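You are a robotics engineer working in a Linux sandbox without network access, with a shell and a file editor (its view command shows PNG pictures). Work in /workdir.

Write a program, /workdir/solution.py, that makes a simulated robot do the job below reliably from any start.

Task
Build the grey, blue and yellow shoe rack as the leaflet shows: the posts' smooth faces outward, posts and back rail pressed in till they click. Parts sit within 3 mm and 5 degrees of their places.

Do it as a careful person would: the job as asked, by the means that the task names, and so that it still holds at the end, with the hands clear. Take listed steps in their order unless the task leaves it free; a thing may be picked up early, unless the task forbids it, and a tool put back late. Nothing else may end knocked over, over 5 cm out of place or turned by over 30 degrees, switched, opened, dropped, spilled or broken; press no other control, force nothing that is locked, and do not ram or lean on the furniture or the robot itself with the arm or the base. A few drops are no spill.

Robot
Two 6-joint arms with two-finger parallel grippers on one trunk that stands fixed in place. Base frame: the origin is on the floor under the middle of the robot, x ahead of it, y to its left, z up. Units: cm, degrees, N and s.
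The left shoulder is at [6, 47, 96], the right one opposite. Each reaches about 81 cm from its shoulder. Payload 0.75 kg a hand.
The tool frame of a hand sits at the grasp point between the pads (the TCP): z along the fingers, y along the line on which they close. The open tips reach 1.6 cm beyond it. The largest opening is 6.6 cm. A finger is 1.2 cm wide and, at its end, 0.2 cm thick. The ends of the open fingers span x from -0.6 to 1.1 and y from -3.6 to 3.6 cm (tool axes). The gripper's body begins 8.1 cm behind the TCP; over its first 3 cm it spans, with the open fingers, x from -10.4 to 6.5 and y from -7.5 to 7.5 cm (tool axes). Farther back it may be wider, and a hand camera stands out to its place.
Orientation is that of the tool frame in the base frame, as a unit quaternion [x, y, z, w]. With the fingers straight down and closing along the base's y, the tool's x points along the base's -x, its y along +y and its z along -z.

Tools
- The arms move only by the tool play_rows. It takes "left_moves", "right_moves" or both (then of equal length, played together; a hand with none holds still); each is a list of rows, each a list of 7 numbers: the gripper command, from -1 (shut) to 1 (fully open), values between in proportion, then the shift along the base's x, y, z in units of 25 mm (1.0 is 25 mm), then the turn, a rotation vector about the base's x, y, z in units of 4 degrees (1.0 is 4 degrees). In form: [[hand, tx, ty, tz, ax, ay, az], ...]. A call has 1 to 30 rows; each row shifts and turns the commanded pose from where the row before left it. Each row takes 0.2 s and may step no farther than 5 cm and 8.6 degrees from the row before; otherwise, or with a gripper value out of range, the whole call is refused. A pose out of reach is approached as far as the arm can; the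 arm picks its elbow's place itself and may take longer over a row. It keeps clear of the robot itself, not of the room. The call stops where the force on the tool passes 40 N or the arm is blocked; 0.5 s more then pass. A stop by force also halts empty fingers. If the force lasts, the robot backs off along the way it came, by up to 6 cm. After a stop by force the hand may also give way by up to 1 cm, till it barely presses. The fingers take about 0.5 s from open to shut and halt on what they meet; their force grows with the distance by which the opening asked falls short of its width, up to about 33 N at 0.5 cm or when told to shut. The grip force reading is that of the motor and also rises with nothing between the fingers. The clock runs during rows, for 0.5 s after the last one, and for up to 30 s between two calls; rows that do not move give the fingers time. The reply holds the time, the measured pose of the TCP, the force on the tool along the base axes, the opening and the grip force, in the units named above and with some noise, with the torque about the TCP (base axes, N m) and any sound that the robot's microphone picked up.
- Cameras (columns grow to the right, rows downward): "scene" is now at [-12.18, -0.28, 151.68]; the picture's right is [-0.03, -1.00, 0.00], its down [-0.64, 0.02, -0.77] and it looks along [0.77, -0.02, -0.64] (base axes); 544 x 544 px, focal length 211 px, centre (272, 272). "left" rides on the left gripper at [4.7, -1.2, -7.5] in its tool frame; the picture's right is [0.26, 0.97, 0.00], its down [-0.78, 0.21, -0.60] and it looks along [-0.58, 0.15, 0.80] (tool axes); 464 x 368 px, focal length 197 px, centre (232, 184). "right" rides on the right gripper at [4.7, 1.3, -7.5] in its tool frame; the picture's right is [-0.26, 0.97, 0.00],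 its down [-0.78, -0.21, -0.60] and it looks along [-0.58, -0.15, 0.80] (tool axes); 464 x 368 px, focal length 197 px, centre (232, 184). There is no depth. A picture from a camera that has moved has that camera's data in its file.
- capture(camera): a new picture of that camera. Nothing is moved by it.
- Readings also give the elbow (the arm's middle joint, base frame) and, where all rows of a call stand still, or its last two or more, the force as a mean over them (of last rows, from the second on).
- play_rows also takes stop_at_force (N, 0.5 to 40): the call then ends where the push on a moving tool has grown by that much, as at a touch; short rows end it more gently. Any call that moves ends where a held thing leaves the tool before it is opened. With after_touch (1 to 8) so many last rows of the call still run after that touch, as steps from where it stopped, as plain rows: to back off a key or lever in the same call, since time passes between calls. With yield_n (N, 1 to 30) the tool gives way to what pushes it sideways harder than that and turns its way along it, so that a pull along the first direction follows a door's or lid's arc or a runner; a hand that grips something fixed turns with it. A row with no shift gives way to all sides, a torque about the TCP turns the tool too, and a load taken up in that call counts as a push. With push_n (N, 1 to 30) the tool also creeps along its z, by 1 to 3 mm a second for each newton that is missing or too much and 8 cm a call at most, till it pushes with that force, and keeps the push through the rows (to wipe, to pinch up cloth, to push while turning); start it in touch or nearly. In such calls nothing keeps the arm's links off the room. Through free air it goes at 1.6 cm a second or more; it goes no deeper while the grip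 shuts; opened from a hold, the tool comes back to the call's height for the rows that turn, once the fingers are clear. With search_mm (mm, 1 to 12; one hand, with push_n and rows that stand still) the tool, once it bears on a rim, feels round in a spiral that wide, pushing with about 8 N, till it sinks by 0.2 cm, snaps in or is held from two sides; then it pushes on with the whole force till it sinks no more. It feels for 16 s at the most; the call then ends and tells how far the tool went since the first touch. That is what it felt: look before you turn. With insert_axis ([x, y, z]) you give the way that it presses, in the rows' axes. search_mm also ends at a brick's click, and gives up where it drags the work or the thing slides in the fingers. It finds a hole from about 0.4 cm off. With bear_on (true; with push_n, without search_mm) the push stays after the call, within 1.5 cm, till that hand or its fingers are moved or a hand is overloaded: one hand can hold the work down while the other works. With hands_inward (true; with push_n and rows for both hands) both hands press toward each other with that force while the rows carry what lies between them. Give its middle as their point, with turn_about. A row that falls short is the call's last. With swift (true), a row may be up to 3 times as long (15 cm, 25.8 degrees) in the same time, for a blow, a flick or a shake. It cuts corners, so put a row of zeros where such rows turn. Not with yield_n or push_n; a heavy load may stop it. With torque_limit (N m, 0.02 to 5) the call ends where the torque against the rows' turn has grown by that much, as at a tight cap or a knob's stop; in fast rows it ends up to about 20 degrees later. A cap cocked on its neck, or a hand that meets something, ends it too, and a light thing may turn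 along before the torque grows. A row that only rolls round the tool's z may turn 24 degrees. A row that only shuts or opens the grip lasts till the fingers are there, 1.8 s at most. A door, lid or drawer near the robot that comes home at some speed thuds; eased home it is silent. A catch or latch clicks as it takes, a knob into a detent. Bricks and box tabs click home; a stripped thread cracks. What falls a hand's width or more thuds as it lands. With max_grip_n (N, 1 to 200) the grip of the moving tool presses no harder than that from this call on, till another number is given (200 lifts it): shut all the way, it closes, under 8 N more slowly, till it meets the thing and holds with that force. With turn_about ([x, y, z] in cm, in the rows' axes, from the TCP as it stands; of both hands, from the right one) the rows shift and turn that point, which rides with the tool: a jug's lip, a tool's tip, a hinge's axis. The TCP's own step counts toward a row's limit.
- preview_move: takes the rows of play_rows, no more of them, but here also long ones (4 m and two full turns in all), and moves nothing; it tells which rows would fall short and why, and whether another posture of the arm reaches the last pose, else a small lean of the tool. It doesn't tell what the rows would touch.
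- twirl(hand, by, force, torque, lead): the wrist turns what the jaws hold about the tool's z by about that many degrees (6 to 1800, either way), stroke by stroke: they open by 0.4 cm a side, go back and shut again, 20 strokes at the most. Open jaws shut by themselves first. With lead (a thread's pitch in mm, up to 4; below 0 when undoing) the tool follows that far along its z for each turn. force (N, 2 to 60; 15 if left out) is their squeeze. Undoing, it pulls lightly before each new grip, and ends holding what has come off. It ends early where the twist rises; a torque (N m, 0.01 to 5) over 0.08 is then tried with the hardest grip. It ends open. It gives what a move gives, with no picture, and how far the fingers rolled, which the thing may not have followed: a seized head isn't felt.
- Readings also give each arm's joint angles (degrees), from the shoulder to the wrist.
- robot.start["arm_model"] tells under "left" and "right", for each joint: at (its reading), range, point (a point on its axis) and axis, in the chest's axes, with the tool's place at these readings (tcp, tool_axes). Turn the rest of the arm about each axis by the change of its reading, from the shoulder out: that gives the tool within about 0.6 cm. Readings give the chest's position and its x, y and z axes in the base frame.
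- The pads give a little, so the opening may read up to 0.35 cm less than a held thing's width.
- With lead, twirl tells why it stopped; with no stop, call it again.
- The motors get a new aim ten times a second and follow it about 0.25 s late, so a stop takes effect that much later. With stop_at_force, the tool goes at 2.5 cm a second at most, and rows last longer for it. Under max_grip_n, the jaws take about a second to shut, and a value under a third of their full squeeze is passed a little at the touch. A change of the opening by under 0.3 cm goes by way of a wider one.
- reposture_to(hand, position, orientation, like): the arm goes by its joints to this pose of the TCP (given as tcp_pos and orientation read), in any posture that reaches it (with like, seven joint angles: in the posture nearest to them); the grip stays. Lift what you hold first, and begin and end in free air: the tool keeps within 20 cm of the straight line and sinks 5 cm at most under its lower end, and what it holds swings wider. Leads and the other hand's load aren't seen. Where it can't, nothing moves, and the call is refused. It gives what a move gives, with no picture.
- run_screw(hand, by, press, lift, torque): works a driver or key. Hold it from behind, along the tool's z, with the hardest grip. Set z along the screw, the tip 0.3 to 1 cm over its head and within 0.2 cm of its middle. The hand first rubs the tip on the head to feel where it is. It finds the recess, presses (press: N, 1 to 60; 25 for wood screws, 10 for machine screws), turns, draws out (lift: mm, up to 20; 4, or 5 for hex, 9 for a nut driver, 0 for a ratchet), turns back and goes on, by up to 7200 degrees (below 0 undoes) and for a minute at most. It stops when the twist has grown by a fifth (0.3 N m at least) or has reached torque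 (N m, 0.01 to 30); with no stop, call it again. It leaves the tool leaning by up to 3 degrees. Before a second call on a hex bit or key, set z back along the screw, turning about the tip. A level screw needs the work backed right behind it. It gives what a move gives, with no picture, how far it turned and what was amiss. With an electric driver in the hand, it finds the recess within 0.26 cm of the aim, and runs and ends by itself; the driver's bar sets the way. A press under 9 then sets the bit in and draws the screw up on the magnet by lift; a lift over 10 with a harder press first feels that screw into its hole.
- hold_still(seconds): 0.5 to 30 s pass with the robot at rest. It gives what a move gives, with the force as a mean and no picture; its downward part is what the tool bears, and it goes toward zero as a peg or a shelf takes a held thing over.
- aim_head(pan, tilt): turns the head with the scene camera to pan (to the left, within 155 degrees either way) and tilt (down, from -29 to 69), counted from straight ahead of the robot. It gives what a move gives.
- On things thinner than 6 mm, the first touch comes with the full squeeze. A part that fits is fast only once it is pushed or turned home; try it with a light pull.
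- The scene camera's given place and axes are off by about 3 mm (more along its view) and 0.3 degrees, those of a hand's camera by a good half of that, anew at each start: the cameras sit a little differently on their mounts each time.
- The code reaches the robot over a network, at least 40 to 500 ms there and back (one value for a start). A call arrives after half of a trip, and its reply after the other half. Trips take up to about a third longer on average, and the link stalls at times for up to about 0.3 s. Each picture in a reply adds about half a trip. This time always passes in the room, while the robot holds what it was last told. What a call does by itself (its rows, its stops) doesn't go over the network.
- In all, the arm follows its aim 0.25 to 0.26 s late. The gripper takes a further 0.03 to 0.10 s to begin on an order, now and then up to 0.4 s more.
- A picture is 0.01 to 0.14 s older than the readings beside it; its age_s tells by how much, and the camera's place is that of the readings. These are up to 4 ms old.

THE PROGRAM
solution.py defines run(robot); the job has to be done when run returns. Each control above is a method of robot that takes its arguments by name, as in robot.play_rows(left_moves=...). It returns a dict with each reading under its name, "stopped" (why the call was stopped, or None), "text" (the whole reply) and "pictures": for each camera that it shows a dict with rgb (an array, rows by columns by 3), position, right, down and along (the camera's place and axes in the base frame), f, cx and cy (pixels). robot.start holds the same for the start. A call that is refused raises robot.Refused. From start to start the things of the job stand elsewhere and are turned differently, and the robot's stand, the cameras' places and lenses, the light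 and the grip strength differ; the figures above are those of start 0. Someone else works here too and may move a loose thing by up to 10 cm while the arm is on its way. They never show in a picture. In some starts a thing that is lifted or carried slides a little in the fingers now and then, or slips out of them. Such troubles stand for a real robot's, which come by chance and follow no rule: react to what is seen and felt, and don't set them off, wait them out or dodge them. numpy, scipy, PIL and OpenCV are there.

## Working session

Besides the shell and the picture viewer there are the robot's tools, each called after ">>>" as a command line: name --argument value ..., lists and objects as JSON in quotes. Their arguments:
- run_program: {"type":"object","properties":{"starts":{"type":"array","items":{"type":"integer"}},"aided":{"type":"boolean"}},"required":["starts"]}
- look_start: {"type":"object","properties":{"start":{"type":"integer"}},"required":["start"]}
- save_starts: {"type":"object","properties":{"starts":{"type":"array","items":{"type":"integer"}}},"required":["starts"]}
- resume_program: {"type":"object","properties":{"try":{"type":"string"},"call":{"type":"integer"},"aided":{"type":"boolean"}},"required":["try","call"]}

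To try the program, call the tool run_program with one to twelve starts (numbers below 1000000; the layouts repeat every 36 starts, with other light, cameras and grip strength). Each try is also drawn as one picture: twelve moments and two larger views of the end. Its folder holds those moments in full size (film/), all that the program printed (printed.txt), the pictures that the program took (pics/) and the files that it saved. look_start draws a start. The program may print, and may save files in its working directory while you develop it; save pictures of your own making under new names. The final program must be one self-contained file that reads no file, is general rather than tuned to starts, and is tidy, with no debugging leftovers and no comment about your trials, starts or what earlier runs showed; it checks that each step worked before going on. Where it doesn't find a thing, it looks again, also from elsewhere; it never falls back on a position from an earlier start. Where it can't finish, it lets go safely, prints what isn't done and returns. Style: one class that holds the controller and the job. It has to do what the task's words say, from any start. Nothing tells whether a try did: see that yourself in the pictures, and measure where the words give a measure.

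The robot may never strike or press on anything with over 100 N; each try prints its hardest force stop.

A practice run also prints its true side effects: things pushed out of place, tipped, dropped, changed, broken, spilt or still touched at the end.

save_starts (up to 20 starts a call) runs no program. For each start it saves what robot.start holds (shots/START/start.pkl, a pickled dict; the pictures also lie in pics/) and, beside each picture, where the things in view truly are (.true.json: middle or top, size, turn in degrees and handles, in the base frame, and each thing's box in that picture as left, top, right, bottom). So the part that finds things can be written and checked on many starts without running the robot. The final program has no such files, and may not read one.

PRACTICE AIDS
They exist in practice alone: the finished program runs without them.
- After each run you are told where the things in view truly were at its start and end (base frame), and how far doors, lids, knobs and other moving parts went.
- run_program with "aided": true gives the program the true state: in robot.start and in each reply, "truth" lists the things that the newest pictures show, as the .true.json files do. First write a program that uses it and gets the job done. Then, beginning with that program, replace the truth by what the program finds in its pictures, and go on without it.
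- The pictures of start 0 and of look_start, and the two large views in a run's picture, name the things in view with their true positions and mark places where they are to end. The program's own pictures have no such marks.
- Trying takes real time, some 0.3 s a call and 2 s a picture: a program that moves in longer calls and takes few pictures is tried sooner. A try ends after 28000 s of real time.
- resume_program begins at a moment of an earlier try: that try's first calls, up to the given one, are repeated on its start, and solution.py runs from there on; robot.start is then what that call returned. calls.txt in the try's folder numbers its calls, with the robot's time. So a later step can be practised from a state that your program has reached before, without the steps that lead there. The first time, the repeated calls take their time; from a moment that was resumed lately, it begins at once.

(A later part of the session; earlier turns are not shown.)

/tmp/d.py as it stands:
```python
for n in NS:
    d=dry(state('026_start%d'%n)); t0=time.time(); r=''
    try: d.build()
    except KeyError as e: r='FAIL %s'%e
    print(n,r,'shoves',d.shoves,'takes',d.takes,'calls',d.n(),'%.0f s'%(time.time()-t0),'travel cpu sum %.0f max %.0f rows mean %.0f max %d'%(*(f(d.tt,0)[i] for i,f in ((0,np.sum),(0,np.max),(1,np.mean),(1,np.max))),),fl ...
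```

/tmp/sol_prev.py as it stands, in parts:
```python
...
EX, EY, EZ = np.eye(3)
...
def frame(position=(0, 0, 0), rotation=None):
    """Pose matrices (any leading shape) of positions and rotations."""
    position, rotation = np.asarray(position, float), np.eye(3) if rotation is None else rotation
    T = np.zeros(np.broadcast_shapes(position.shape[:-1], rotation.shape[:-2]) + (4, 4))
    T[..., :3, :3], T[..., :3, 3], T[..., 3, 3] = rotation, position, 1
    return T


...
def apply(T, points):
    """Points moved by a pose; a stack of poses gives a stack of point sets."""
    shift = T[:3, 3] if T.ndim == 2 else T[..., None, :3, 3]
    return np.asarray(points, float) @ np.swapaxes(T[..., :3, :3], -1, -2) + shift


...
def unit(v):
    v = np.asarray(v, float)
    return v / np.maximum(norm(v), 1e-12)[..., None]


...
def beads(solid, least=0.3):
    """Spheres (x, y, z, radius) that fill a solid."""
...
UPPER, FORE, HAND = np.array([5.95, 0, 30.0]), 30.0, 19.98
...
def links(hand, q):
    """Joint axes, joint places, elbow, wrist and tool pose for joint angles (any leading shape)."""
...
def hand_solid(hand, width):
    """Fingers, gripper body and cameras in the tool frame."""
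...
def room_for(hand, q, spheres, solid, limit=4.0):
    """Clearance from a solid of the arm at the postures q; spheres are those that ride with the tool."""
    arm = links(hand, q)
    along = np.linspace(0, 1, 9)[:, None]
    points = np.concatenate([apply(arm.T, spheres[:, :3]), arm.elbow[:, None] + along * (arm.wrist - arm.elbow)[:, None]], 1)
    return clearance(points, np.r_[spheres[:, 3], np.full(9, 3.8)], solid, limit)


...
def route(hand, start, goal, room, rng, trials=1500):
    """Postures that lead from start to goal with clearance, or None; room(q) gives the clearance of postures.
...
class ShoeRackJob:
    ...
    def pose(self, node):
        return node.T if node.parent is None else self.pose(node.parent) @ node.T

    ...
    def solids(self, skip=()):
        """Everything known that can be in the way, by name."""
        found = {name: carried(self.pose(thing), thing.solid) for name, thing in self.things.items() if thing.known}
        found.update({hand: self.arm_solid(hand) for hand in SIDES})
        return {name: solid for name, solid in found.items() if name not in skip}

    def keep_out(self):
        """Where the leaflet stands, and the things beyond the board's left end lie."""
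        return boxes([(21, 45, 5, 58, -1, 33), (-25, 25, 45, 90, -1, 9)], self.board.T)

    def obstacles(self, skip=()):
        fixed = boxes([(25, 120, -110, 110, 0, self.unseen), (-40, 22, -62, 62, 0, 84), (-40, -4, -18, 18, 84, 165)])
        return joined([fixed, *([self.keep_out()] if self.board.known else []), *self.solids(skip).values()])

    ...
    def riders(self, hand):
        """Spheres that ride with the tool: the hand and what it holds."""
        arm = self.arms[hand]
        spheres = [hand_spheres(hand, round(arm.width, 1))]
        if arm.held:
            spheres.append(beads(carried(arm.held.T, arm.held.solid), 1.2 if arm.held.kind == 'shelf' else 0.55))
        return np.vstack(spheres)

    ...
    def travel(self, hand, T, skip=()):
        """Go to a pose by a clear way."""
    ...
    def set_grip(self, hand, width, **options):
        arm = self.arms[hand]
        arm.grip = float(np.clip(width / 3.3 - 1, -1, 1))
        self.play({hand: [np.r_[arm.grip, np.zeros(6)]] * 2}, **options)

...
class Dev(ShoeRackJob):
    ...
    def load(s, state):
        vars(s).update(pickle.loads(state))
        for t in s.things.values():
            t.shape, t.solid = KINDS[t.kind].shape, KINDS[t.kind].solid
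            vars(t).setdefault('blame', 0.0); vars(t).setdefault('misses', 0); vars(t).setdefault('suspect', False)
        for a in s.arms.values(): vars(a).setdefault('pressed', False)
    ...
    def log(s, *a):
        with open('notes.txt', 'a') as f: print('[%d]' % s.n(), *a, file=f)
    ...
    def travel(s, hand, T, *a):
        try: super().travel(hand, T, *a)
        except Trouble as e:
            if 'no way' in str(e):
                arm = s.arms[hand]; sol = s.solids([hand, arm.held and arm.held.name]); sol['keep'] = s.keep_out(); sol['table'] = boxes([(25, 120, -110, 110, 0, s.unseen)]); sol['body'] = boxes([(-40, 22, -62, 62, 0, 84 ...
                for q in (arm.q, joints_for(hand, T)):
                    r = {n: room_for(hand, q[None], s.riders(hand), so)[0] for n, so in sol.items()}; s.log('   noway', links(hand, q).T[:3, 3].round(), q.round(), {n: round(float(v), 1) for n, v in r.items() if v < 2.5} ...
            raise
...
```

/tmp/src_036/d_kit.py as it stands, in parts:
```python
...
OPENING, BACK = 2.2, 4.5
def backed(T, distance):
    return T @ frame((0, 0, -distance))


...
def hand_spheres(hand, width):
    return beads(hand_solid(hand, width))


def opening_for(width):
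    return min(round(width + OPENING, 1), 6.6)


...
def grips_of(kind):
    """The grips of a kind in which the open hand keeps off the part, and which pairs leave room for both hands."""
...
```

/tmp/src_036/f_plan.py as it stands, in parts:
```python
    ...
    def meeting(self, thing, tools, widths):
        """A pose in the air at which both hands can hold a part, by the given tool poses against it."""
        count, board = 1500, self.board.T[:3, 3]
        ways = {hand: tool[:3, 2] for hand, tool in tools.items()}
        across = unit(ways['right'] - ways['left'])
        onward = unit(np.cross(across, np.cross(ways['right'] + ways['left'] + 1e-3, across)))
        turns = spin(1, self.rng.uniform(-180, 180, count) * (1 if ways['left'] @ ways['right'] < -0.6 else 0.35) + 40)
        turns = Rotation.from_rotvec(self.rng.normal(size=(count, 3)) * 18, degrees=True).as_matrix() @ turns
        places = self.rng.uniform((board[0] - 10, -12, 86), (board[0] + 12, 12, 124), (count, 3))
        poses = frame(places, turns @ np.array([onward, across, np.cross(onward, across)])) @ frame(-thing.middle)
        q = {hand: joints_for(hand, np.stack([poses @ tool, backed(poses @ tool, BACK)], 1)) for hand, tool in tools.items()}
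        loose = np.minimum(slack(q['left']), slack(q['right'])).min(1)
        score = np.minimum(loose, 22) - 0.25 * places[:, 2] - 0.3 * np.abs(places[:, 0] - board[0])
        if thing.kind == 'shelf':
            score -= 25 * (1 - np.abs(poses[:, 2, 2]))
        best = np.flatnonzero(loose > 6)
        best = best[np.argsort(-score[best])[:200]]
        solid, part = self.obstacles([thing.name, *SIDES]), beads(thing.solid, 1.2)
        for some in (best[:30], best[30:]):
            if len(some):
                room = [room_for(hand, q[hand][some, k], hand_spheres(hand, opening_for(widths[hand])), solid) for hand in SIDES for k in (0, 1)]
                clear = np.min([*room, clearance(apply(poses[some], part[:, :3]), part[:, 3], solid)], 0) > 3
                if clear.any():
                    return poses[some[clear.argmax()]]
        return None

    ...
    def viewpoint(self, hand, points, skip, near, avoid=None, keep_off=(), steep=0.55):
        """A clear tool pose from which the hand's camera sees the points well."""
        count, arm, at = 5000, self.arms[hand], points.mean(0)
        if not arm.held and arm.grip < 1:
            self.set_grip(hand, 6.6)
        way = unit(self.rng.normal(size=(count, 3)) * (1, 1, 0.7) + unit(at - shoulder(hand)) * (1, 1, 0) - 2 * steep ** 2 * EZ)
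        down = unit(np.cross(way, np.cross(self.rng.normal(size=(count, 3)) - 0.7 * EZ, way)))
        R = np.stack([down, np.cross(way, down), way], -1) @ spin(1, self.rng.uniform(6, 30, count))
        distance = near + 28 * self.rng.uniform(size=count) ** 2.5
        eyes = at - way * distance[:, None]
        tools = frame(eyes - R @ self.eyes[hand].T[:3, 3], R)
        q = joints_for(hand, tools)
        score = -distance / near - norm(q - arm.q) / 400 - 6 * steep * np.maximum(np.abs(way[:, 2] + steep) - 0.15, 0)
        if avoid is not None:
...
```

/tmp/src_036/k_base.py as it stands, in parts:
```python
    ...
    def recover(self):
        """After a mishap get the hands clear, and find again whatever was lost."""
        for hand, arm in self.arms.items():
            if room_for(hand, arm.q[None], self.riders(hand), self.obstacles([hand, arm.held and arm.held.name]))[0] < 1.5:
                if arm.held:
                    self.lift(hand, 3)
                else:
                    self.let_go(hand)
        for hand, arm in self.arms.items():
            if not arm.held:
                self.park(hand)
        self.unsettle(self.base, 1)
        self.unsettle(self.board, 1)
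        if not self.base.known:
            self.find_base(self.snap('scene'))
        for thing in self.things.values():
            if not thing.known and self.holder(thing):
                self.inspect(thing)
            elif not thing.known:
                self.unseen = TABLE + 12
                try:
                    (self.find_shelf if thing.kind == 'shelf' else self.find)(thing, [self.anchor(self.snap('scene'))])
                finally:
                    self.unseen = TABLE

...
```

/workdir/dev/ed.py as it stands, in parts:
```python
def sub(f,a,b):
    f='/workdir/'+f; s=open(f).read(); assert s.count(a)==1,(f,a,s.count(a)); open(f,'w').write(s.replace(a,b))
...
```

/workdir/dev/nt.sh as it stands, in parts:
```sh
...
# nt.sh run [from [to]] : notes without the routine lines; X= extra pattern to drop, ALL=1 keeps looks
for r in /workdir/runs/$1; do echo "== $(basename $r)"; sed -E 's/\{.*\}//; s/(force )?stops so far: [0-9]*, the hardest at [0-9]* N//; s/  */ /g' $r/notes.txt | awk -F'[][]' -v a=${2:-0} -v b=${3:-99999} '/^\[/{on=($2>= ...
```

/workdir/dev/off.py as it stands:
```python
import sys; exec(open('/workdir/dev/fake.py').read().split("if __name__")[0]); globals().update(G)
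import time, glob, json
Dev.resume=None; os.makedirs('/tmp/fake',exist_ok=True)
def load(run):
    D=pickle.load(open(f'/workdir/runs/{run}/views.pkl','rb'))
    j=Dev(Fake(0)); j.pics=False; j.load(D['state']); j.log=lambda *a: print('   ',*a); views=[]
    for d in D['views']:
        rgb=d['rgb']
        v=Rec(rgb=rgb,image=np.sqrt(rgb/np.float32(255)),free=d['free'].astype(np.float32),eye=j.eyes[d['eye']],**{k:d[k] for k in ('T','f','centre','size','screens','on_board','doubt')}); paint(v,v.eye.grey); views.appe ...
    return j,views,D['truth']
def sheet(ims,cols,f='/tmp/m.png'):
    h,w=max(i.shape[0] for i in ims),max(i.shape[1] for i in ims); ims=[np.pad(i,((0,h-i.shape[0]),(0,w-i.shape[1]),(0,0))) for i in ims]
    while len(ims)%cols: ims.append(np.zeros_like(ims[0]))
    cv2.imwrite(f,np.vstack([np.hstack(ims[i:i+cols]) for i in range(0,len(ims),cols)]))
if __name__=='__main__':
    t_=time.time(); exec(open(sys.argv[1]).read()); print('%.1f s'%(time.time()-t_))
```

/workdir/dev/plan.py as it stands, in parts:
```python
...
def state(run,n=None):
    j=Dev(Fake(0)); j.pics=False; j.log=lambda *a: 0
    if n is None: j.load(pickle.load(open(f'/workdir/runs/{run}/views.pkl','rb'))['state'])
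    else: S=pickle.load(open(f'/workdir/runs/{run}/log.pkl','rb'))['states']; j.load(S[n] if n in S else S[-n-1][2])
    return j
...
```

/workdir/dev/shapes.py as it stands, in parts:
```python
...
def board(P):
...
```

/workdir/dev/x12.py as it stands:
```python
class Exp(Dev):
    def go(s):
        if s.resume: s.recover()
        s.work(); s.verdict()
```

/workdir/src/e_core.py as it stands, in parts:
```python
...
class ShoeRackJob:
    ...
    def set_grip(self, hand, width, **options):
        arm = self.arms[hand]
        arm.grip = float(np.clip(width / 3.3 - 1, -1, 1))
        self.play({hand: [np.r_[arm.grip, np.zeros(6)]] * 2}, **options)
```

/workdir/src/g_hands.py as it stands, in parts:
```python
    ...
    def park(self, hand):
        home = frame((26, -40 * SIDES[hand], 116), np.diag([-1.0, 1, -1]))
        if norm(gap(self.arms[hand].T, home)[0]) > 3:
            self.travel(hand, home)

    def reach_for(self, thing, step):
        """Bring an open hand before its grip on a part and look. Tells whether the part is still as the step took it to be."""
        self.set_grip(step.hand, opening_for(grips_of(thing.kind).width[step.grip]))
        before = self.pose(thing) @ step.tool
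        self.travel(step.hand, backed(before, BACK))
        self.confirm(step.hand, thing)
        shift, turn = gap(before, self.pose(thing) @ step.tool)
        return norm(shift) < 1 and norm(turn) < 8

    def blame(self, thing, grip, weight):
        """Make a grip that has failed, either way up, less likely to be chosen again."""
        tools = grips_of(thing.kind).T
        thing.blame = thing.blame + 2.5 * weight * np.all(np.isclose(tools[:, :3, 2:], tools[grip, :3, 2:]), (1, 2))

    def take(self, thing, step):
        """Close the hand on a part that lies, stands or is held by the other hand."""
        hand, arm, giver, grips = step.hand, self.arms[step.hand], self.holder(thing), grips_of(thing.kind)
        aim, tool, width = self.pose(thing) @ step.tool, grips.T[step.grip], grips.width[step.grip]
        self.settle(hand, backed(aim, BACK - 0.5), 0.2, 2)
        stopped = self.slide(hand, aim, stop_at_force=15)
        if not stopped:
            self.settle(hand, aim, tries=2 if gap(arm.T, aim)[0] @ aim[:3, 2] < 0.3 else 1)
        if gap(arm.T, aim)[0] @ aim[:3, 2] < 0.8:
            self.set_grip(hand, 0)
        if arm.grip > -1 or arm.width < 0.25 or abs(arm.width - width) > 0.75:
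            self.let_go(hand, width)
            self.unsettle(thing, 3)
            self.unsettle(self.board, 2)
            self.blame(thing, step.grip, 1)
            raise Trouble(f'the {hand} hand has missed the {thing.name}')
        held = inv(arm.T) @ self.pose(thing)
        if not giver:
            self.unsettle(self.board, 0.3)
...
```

```bash
cd /workdir; cat > /tmp/q.py <<'E'
L=pickle.load(open('/workdir/runs/037_start17/log.pkl','rb'))
for n in (51,54,55,58,60,61,62,63):
    r=L['calls'][n-1][2]; print(n,r['right_tcp_pos'],r['right_ft_force'],r['right_wrist_torque'],r['right_joint angles'],r['right_elbow'])
for n in (55,61):
    print(np.array(L['calls'][n-1][1]['right_moves'])[-8:].round(2))
for n in (49,50,56,57,65,66):
    print(n,[(t['name'],t['centre'],t.get('tilt')) for t in L['calls'][n-1][2].get('truth',[]) if 'corner' in t['name'] or 'board' in t['name']])
E
python3 dev/plan.py "$(cat /tmp/q.py)"; python3 - <<'E'
import cv2
im=cv2.imread('/workdir/runs/037_start17/dbg/065.png'); a=cv2.resize(im[230:480,170:480],None,fx=3,fy=3,interpolation=cv2.INTER_CUBIC)
im=cv2.imread('/workdir/runs/037_start17/dbg/056.png'); b=cv2.resize(im,None,fx=750/368,fy=750/368,interpolation=cv2.INTER_CUBIC)
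import numpy as np
cv2.imwrite('/tmp/m.png',(255*(np.hstack([a,b[:750]])/255.)**.6).astype(np.uint8))
E
```

```text
51 [25.78, -39.09, 117.47] [4.2, 3.2, 5.0] [0.05, -0.05, 0.07] [20.0, -23.8, 0.0, 91.0, 2.0, 112.0, 18.7] [-0.23, -49.44, 126.14]
54 [25.71, -39.16, 117.44] [2.9, 1.8, 3.8] [0.09, -0.05, 0.0] [20.0, -23.8, 0.0, 91.2, 2.0, 112.1, 18.7] [-0.29, -49.31, 125.99]
55 [41.23, -6.61, 82.82] [-5.5, -3.0, 22.7] [-0.54, 1.65, -0.12] [55.4, 49.8, 0.0, 57.8, -17.9, 79.3, -48.0] [21.2, -24.54, 110.9]
58 [41.25, -6.52, 82.84] [-4.9, -2.4, 21.7] [-0.49, 1.58, -0.15] [55.4, 49.9, 0.0, 57.6, -17.9, 79.3, -47.9] [21.2, -24.54, 110.9]
60 [41.24, -6.47, 82.84] [-3.6, -1.7, 21.2] [-0.5, 1.56, -0.11] [55.4, 49.9, 0.0, 57.5, -17.9, 79.3, -47.9] [21.15, -25.12, 110.99]
61 [41.37, -6.65, 82.99] [-4.6, -5.8, 2.7] [0.01, 0.21, -0.02] [55.4, 49.9, 0.0, 57.5, -18.6, 79.6, -47.1] [21.15, -25.12, 110.99]
62 [41.39, -6.48, 83.14] [-6.2, -10.4, 0.0] [0.06, -0.1, 0.05] [55.6, 49.8, 0.0, 57.3, -18.6, 79.6, -47.1] [21.17, -25.01, 110.72]
63 [41.43, -7.31, 77.67] [-0.9, -2.5, 2.7] [0.12, 0.0, 0.05] [55.1, 54.3, 0.0, 59.8, -19.3, 74.1, -45.0] [21.7, -24.39, 108.7]
[[-1.    0.04  0.12 -0.46 -0.26 -0.06 -0.28]
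 [-1.    0.05  0.22 -0.93 -0.54 -0.12 -0.29]
 [-1.    0.01  0.27 -1.41 -0.8  -0.24 -0.38]
 [-1.   -0.05  0.21 -1.42 -0.77 -0.3  -0.33]
 [-1.   -0.07  0.1  -0.95 -0.5  -0.23 -0.18]
 [-1.   -0.05  0.04 -0.47 -0.25 -0.13 -0.08]
 [-1.    0.    0.    0.    0.    0.    0.  ]
 [-1.    0.    0.    0.    0.    0.    0.  ]]
[[-1.    0.15 -0.48 -0.49 -0.34  0.09 -0.32]
 [-1.    0.06 -0.21 -0.35 -0.19 -0.02 -0.17]
 [-1.    0.    0.    0.    0.    0.    0.  ]
 [-1.    0.    0.    0.    0.    0.    0.  ]]
49 [('grey corner post', [32.7, -11.4, 83.1], 0), ('grey corner post', [32.7, -20.4, 83.1], 0), ('blue corner post', [43.7, -11.4, 83.1], 0), ('blue corner post', [43.7, -20.4, 83.1], 0), ('rack parts board', [44.2, 9.0, 76.9], 0)]
50 [('grey corner post', [32.7, -11.4, 83.1], 0), ('grey corner post', [32.7, -20.4, 83.1], 0), ('blue corner post', [43.7, -11.4, 83.1], 0), ('blue corner post', [43.7, -20.4, 83.1], 0), ('rack parts board', [44.2, 9.0, 76.9], 0)]
56 [('grey corner post', [32.4, -10.6, 83.1], 7), ('grey corner post', [32.7, -20.4, 83.1], 0), ('blue corner post', [43.7, -11.4, 83.1], 0), ('blue corner post', [43.7, -20.4, 83.1], 0), ('rack parts board', [44.2, 9.0, 76.9], 0)]
57 [('grey corner post', [32.4, -10.6, 83.1], 7), ('grey corner post', [32.7, -20.4, 83.1], 0), ('blue corner post', [43.7, -11.4, 83.1], 0), ('blue corner post', [43.7, -20.4, 83.1], 0), ('rack parts board', [44.2, 9.0, 76.9], 0)]
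65 [('grey corner post', [33.5, -12.2, 83.3], 9), ('grey corner post', [32.7, -20.4, 83.1], 0), ('blue corner post', [43.7, -11.4, 83.1], 0), ('blue corner post', [43.7, -20.4, 83.1], 0), ('rack parts board', [44.2, 9.0, 76.9], 0)]
66 [('grey corner post', [33.5, -12.2, 83.3], 9), ('grey corner post', [32.7, -20.4, 83.1], 0), ('blue corner post', [43.7, -11.4, 83.1], 0), ('blue corner post', [43.7, -20.4, 83.1], 0), ('rack parts board', [44.2, 9.0, 76.9], 0)]
0.1 s
```

View /tmp/m.png

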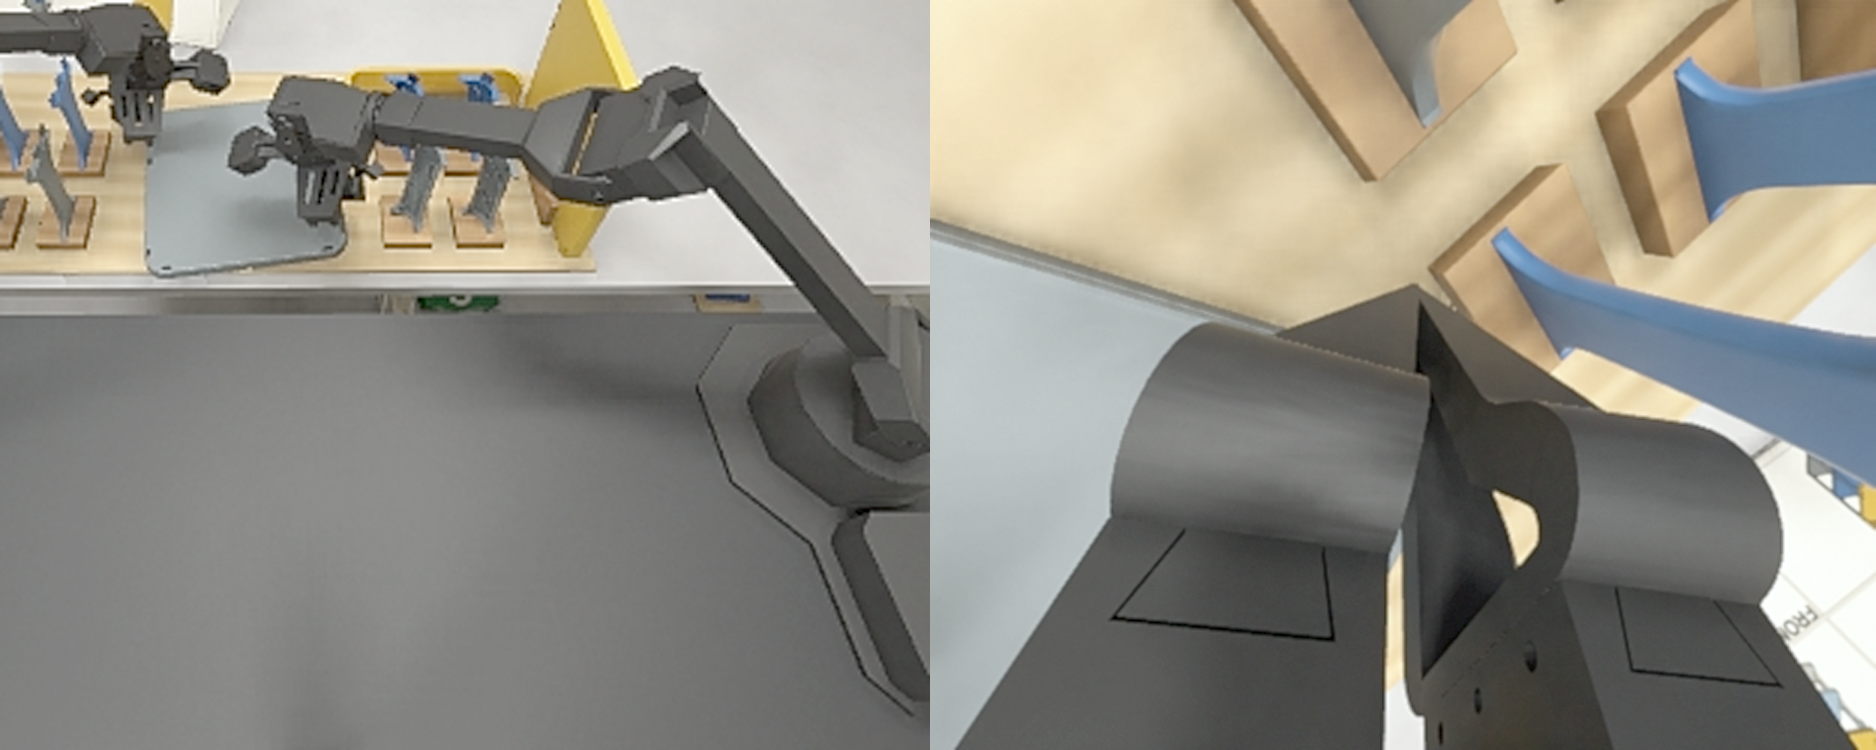

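```bash
cd /workdir; cat > /tmp/q.py <<'E'
j=state('037_start17',513); th=j.things['yellow rail']
print(j.board.T[:3,3], j.pose(j.base)[:3,3])
for h,a in j.arms.items(): print(h,a.T[:3,3].round(),a.T[:3,2].round(1),a.q.round())
print(j.pose(th).round(1))
goal=np.array([80,35,57,-93,77,0.]); a=j.arms['left']
sol=j.solids(['left']); sol['keep']=j.keep_out(); sp=j.riders('left')
Q=np.linspace(a.q,goal,15)
for q in Q:
    r={n:room_for('left',q[None],sp,so)[0] for n,so in sol.items()}; T=links('left',q).T; print(T[:3,3].round(),T[:3,2].round(1),T[:3,0].round(1),{n:round(float(v),1) for n,v in r.items() if v<4})
solid=j.obstacles(['left'])
for seed in range(4):
    t=time.time(); r=route('left',a.q,goal,lambda q: room_for('left',q,sp,solid,2.6),np.random.default_rng(seed)); print(r is not None and np.array(r).round(), time.time()-t)
E
python3 dev/plan.py "$(cat /tmp/q.py)"
```

```text
[44.37  8.71 74.92] [44.12  7.65 76.6 ]
left [ 26.  40. 117.] [ 0. -0. -1.] [ 19. -24.  92.   1. 112.  21.]
right [ 30.  12. 121.] [ 0.9  0.4 -0.2] [ 82.  34.  40. -64.  63.  61.]
[[ -0.5   0.   -0.9  38.9]
 [  0.9   0.   -0.5   2.7]
 [  0.   -1.   -0.1 117.5]
 [  0.    0.    0.    1. ]]
[ 26.  40. 117.] [ 0. -0. -1.] [-1. -0. -0.] {}
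[ 29.  39. 117.] [ 0.1  0.1 -1. ] [-1.   0.  -0.1] {}
[ 32.  38. 117.] [ 0.1  0.2 -1. ] [-1.   0.1 -0.1] {}
[ 34.  37. 116.] [ 0.2  0.3 -0.9] [-1.   0.2 -0.1] {}
[ 37.  35. 116.] [ 0.3  0.3 -0.9] [-0.9  0.3 -0.2] {}
[ 39.  33. 116.] [ 0.4  0.4 -0.8] [-0.9  0.4 -0.2] {}
[ 41.  30. 116.] [ 0.5  0.4 -0.8] [-0.8  0.5 -0.2] {}
[ 43.  27. 117.] [ 0.6  0.4 -0.7] [-0.8  0.6 -0.2] {'yellow rail': 2.1}
[ 44.  23. 117.] [ 0.7  0.4 -0.6] [-0.7  0.7 -0.2] {'yellow rail': -0.3, 'right': 2.3}
[ 44.  19. 117.] [ 0.8  0.4 -0.5] [-0.6  0.8 -0.2] {'yellow rail': -1.1, 'right': -0.8}
[ 44.  14. 117.] [ 0.9  0.3 -0.4] [-0.4  0.9 -0.2] {'yellow rail': -1.7, 'right': -3.4}
[ 43.   9. 117.] [ 0.9  0.3 -0.3] [-0.3  0.9 -0.2] {'yellow rail': -1.8, 'right': -4.7}
[ 41.   4. 117.] [ 1.   0.2 -0.2] [-0.2  1.  -0.1] {'yellow rail': -1.3, 'right': -4.0}
[ 38.  -1. 117.] [ 1.   0.1 -0.1] [-0.1  1.  -0. ] {'yellow rail': 0.4, 'right': -1.4}
[ 35.  -5. 117.] [ 1.  -0.1  0. ] [0.1 1.  0. ] {'yellow rail': 1.2, 'right': 0.3}
False 3.2780826091766357
False 4.250641345977783
False 2.595130443572998
False 4.3777382373809814
14.7 s
```

```bash
cd /workdir; cat dev/ed.py; cat dev/dry2.sh; grep -h "TROUBLE" runs/03[0-7]_*/notes.txt | sed -E 's/^\[[0-9]+\] //; s/(grey|blue|yellow) //; s/ [12]( |$)/ /; s/(left|right)/X/g' | cut -c1-90 | sort | uniq -c | sort -rn; python3 -c "import black" ; python3 -c "import yapf"; python3 -c "import autopep8"; python3 -c "import pyflakes"; awk 'length>120' src/*.py | wc -l;  awk 'length>130' src/*.py | wc -l
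```

```text
def sub(f,a,b):
    f='/workdir/'+f; s=open(f).read(); assert s.count(a)==1,(f,a,s.count(a)); open(f,'w').write(s.replace(a,b))
def between(f,a,b,new):
    f='/workdir/'+f; s=open(f).read(); i=s.index(a); j=s.index(b,i) if b else len(s); open(f,'w').write(s[:i]+new+s[j:])
#!/bin/bash
cd /workdir; (timeout 500 python3 dev/dry.py "NS=($1,); exec(open('/tmp/d.py').read())" > /tmp/o1 2>&1 &  timeout 500 python3 dev/dry.py "NS=($2,); exec(open('/tmp/d.py').read())" > /tmp/o2 2>&1; wait); cat /tmp/o1 /tmp/o2 | cut -c1-200
     27 TROUBLE the shelf does not drop over the tabs
     20 TROUBLE the X hand has missed the corner post 
     15 TROUBLE the shelf has been moved
     10 TROUBLE the shelf is not to be seen
     10 TROUBLE the X hand has missed the side post 
     10 TROUBLE no grip takes the side post to its place
      9 TROUBLE the rail lies where no hand can move it
      9 TROUBLE the corner post is not to be found
      6 TROUBLE no way for the X arm
      4 TROUBLE the corner post does not go in
      3 TROUBLE the rail has been moved
      3 TROUBLE the corner post has shifted in the fingers
      3 TROUBLE the corner post has been moved
      3 TROUBLE the X hand has missed the rail
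      2 TROUBLE the corner post has rolled in the fingers
      1 TROUBLE the side post is not to be found
      1 TROUBLE the side post has slipped out of the fingers
      1 TROUBLE the side post has shifted in the fingers
      1 TROUBLE the side post has been moved
      1 TROUBLE the side post does not reach its place in this grip
      1 TROUBLE the shelf has slipped out of the fingers
      1 TROUBLE the shelf has shifted in the fingers
      1 TROUBLE the rail has shifted in the fingers
      1 TROUBLE the corner post has slipped out of the fingers
      1 TROUBLE the corner post does not reach its place in this grip
      1 TROUBLE the X arm was stopped: stopped in row 9 (X hand): the held thing X the tool; the c
130
57Traceback (most recent call last):
  File "<string>", line 1, in <module>
    import black
ModuleNotFoundError: No module named 'black'
Traceback (most recent call last):
  File "<string>", line 1, in <module>
    import yapf
ModuleNotFoundError: No module named 'yapf'
Traceback (most recent call last):
  File "<string>", line 1, in <module>
    import autopep8
ModuleNotFoundError: No module named 'autopep8'
Traceback (most recent call last):
  File "<string>", line 1, in <module>
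    import pyflakes
ModuleNotFoundError: No module named 'pyflakes'
```

```bash
cd /workdir; grep -H "slipped out" runs/0*/notes.txt | cut -c1-150; cat /tmp/d.py; cp -r src /tmp/src_037; python3 - <<'E'
exec(open('/workdir/dev/ed.py').read())
sub('src/d_kit.py',"""    return beads(hand_solid(hand, width))
""","""    bar_corners = [(x, y, -8.9, 0.8) for x in (-1.5, 1.5) for y in (-6.7, 6.7)]
    return np.vstack([beads(hand_solid(hand, width)), bar_corners])
""")
sub('src/f_plan.py',"""        across = unit(ways['right'] - ways['left'])
""","""        across = unit(apply(tools['left'], -HAND * EZ) - apply(tools['right'], -HAND * EZ))
""")
sub('src/f_plan.py',"""        if not arm.held and arm.grip < 1:
            self.set_grip(hand, 6.6)
""","""        if not arm.held:
            self.shape_hand(hand, 6.6)
""")
sub('src/g_hands.py',"""    def reach_for(self, thing, step):""","""    def shape_hand(self, hand, width):
        \"\"\"Open or shut an empty hand; first take it away, if the fingers would meet something.\"\"\"
        arm = self.arms[hand]
        if abs(3.3 * (arm.grip + 1) - width) > 0.05:
            spheres = np.vstack([hand_spheres(hand, round(w, 1)) for w in np.linspace(arm.width, width, 5)])
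            if room_for(hand, arm.q[None], spheres[spheres[:, 2] > -8], self.obstacles([hand]))[0] < 0.2:
                self.park(hand)
            self.set_grip(hand, width)

    def reach_for(self, thing, step):""")
sub('src/g_hands.py',"""        self.set_grip(step.hand, opening_for(grips_of(thing.kind).width[step.grip]))
        before = self.pose(thing) @ step.tool
        self.travel(step.hand, backed(before, BACK))
""","""        self.shape_hand(step.hand, opening_for(grips_of(thing.kind).width[step.grip]))
        before = self.pose(thing) @ step.tool
        try:
            self.travel(step.hand, backed(before, BACK))
        except Trouble:
            self.blame(thing, step.grip, 0.5)
            raise
""")
sub('src/k_base.py',"""        self.set_grip(hand, 0)
        self.travel(hand, frame(3 * EZ) @ T @ tool)""","""        self.shape_hand(hand, 0)
        self.travel(hand, frame(3 * EZ) @ T @ tool)""")
sub('src/k_base.py',"""            self.set_grip(hand, 0)
            self.travel(hand, way[0])""","""            self.shape_hand(hand, 0)
            self.travel(hand, way[0])""")
E
grep -n "set_grip" src/*.py
```

```text
runs/030_start5/notes.txt:[687] TROUBLE the blue side post 1 has slipped out of the fingers
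runs/036_start12/notes.txt:[253] TROUBLE the blue shelf has slipped out of the fingers
runs/036_start12/notes.txt:[386] TROUBLE the blue corner post 1 has slipped out of the fingers
for n in NS:
    d=dry(state('026_start%d'%n)); t0=time.time(); r=''
    try: d.build()
    except KeyError as e: r='FAIL %s'%e
    print(n,r,'shoves',d.shoves,'takes',d.takes,'calls',d.n(),'%.0f s'%(time.time()-t0),'travel cpu sum %.0f max %.0f rows mean %.0f max %d'%(*(f(d.tt,0)[i] for i,f in ((0,np.sum),(0,np.max),(1,np.mean),(1,np.max))),),flush=True)
src/e_core.py:316:    def set_grip(self, hand, width, **options):
src/g_hands.py:97:            self.set_grip(hand, width)
src/g_hands.py:126:            self.set_grip(hand, 0)
src/g_hands.py:153:            self.set_grip(hand, opening_for(max(arm.width, width)))
```

```bash
cd /workdir; python3 - <<'E'
exec(open('/workdir/dev/ed.py').read())
sub('src/e_core.py',"def set_grip(self, hand, width, **options):","def set_grip(self, hand, width):")
sub('src/e_core.py',"np.zeros(6)]] * 2}, **options)","np.zeros(6)]] * 2})")
E
dev/mk.sh dev/x12.py; dev/dry2.sh 29,0,5,21,22 19,11,25,26,32; cat dev/dry.py | head -60
```

```text
29  shoves 11 takes 21 calls 324 26 s travel cpu sum 8 max 1 rows mean 29 max 76
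0  shoves 23 takes 24 calls 365 16 s travel cpu sum 6 max 0 rows mean 27 max 80
5  shoves 23 takes 20 calls 325 19 s travel cpu sum 10 max 1 rows mean 26 max 83
21  shoves 12 takes 19 calls 303 17 s travel cpu sum 7 max 1 rows mean 28 max 79
22  shoves 10 takes 24 calls 337 17 s travel cpu sum 7 max 1 rows mean 27 max 57
95.9 s
19  shoves 22 takes 22 calls 340 23 s travel cpu sum 9 max 1 rows mean 27 max 82
11  shoves 22 takes 24 calls 372 21 s travel cpu sum 11 max 2 rows mean 29 max 77
25  shoves 23 takes 29 calls 416 22 s travel cpu sum 11 max 1 rows mean 27 max 52
26  shoves 32 takes 30 calls 430 21 s travel cpu sum 8 max 1 rows mean 29 max 61
32  shoves 10 takes 22 calls 321 13 s travel cpu sum 8 max 1 rows mean 30 max 93
101.8 s
# kinematic dry run without vision
exec(open('/workdir/dev/plan.py').read().split("if __name__=='__main__':\n    t_=time.time(); exec(sys")[0])
os.chdir('/tmp/fake'); G['FRICTION']*=0
class Dry(Dev):
    pics=deep=False; verbose=False
    def look(s,c,*t): return []
    def snap(s,c): raise KeyError('snap')
    def log(s,*a):
        s.lines=getattr(s,'lines',[])+[(s.n(),a)]
        if s.verbose: print('   [%d]'%s.n(),*a,flush=True)
        if a[0]=='TROUBLE':
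            for n,b in [l for l in s.lines if l[1][0] not in ('  width','landed','released')][-s.tail:]: print('   [%d]'%n,*b)
            print('   ',[f.name for f in traceback.extract_tb(a[1].__traceback__)]); raise KeyError(str(a[1]))
    tail=7
    def mark(s,*a): s.log('MARK',*a)
    def dump(s,*a): pass
    def set_grip(s,h,w,**o):
        s.fake.wid[h]=w if w else getattr(s,'expect',0); super().set_grip(h,w,**o)
    def take(s,th,st):
        s.expect=grips_of(th.kind).width[st.grip]; s.takes+=1
        try: super().take(th,st)
        finally: s.expect=0
    def draw_in(s,part,place,entry): s.slide(part.parent.name,place@inv(part.T)); return True
    def follow(s,h,path,**o):
        r=super().follow(h,path,**o)
        if o.get('push_n')==2: s.slide(h,moved(s.arms[h].T,-1.2*EZ))
        return r
    def travel(s,*a):
        t0=time.time(); n=len(s.robot.calls); super().travel(*a); s.tt=getattr(s,'tt',[])+[(time.time()-t0,sum(len(v) for c in s.robot.calls[n:] for v in c[1].values()))]
    def plan_grips(s,th,*a,**k):
        p=super().plan_grips(th,*a,**k)
        if p and 'most' not in k: s.log('plan',show(s,th,p))
        return p
    def turn_base(s,c): s.shoves+=1; super().turn_base(c)
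    def drag(s,*c): s.shoves+=10; super().drag(*c)
class F2(Fake):
    def play_rows(s,**k):
        r=super().play_rows(**k)
        for h in SIDES: r[h+'_width']=s.r[h+'_width']=s.wid[h]
        return r
def dry(j,verbose=False):
    d=Dry(F2(0)); d.fake=f=d.robot.robot; f.wid={h:6.6 for h in SIDES}; d.load(j.state()); d.verbose=verbose; d.takes=d.shoves=0; d.unseen=TABLE
    for h,a in d.arms.items():
        f.r[h+'_tcp_pos']=a.read[:3,3]; f.r[h+'_orientation']=Rot.from_matrix(a.read[:3,:3]).as_quat(); f.r[h+'_width']=6.6
    for t in d.things.values(): t.misses=0
    return d
if __name__=='__main__':
    t_=time.time(); exec(sys.argv[1]); print('%.1f s'%(time.time()-t_))
```

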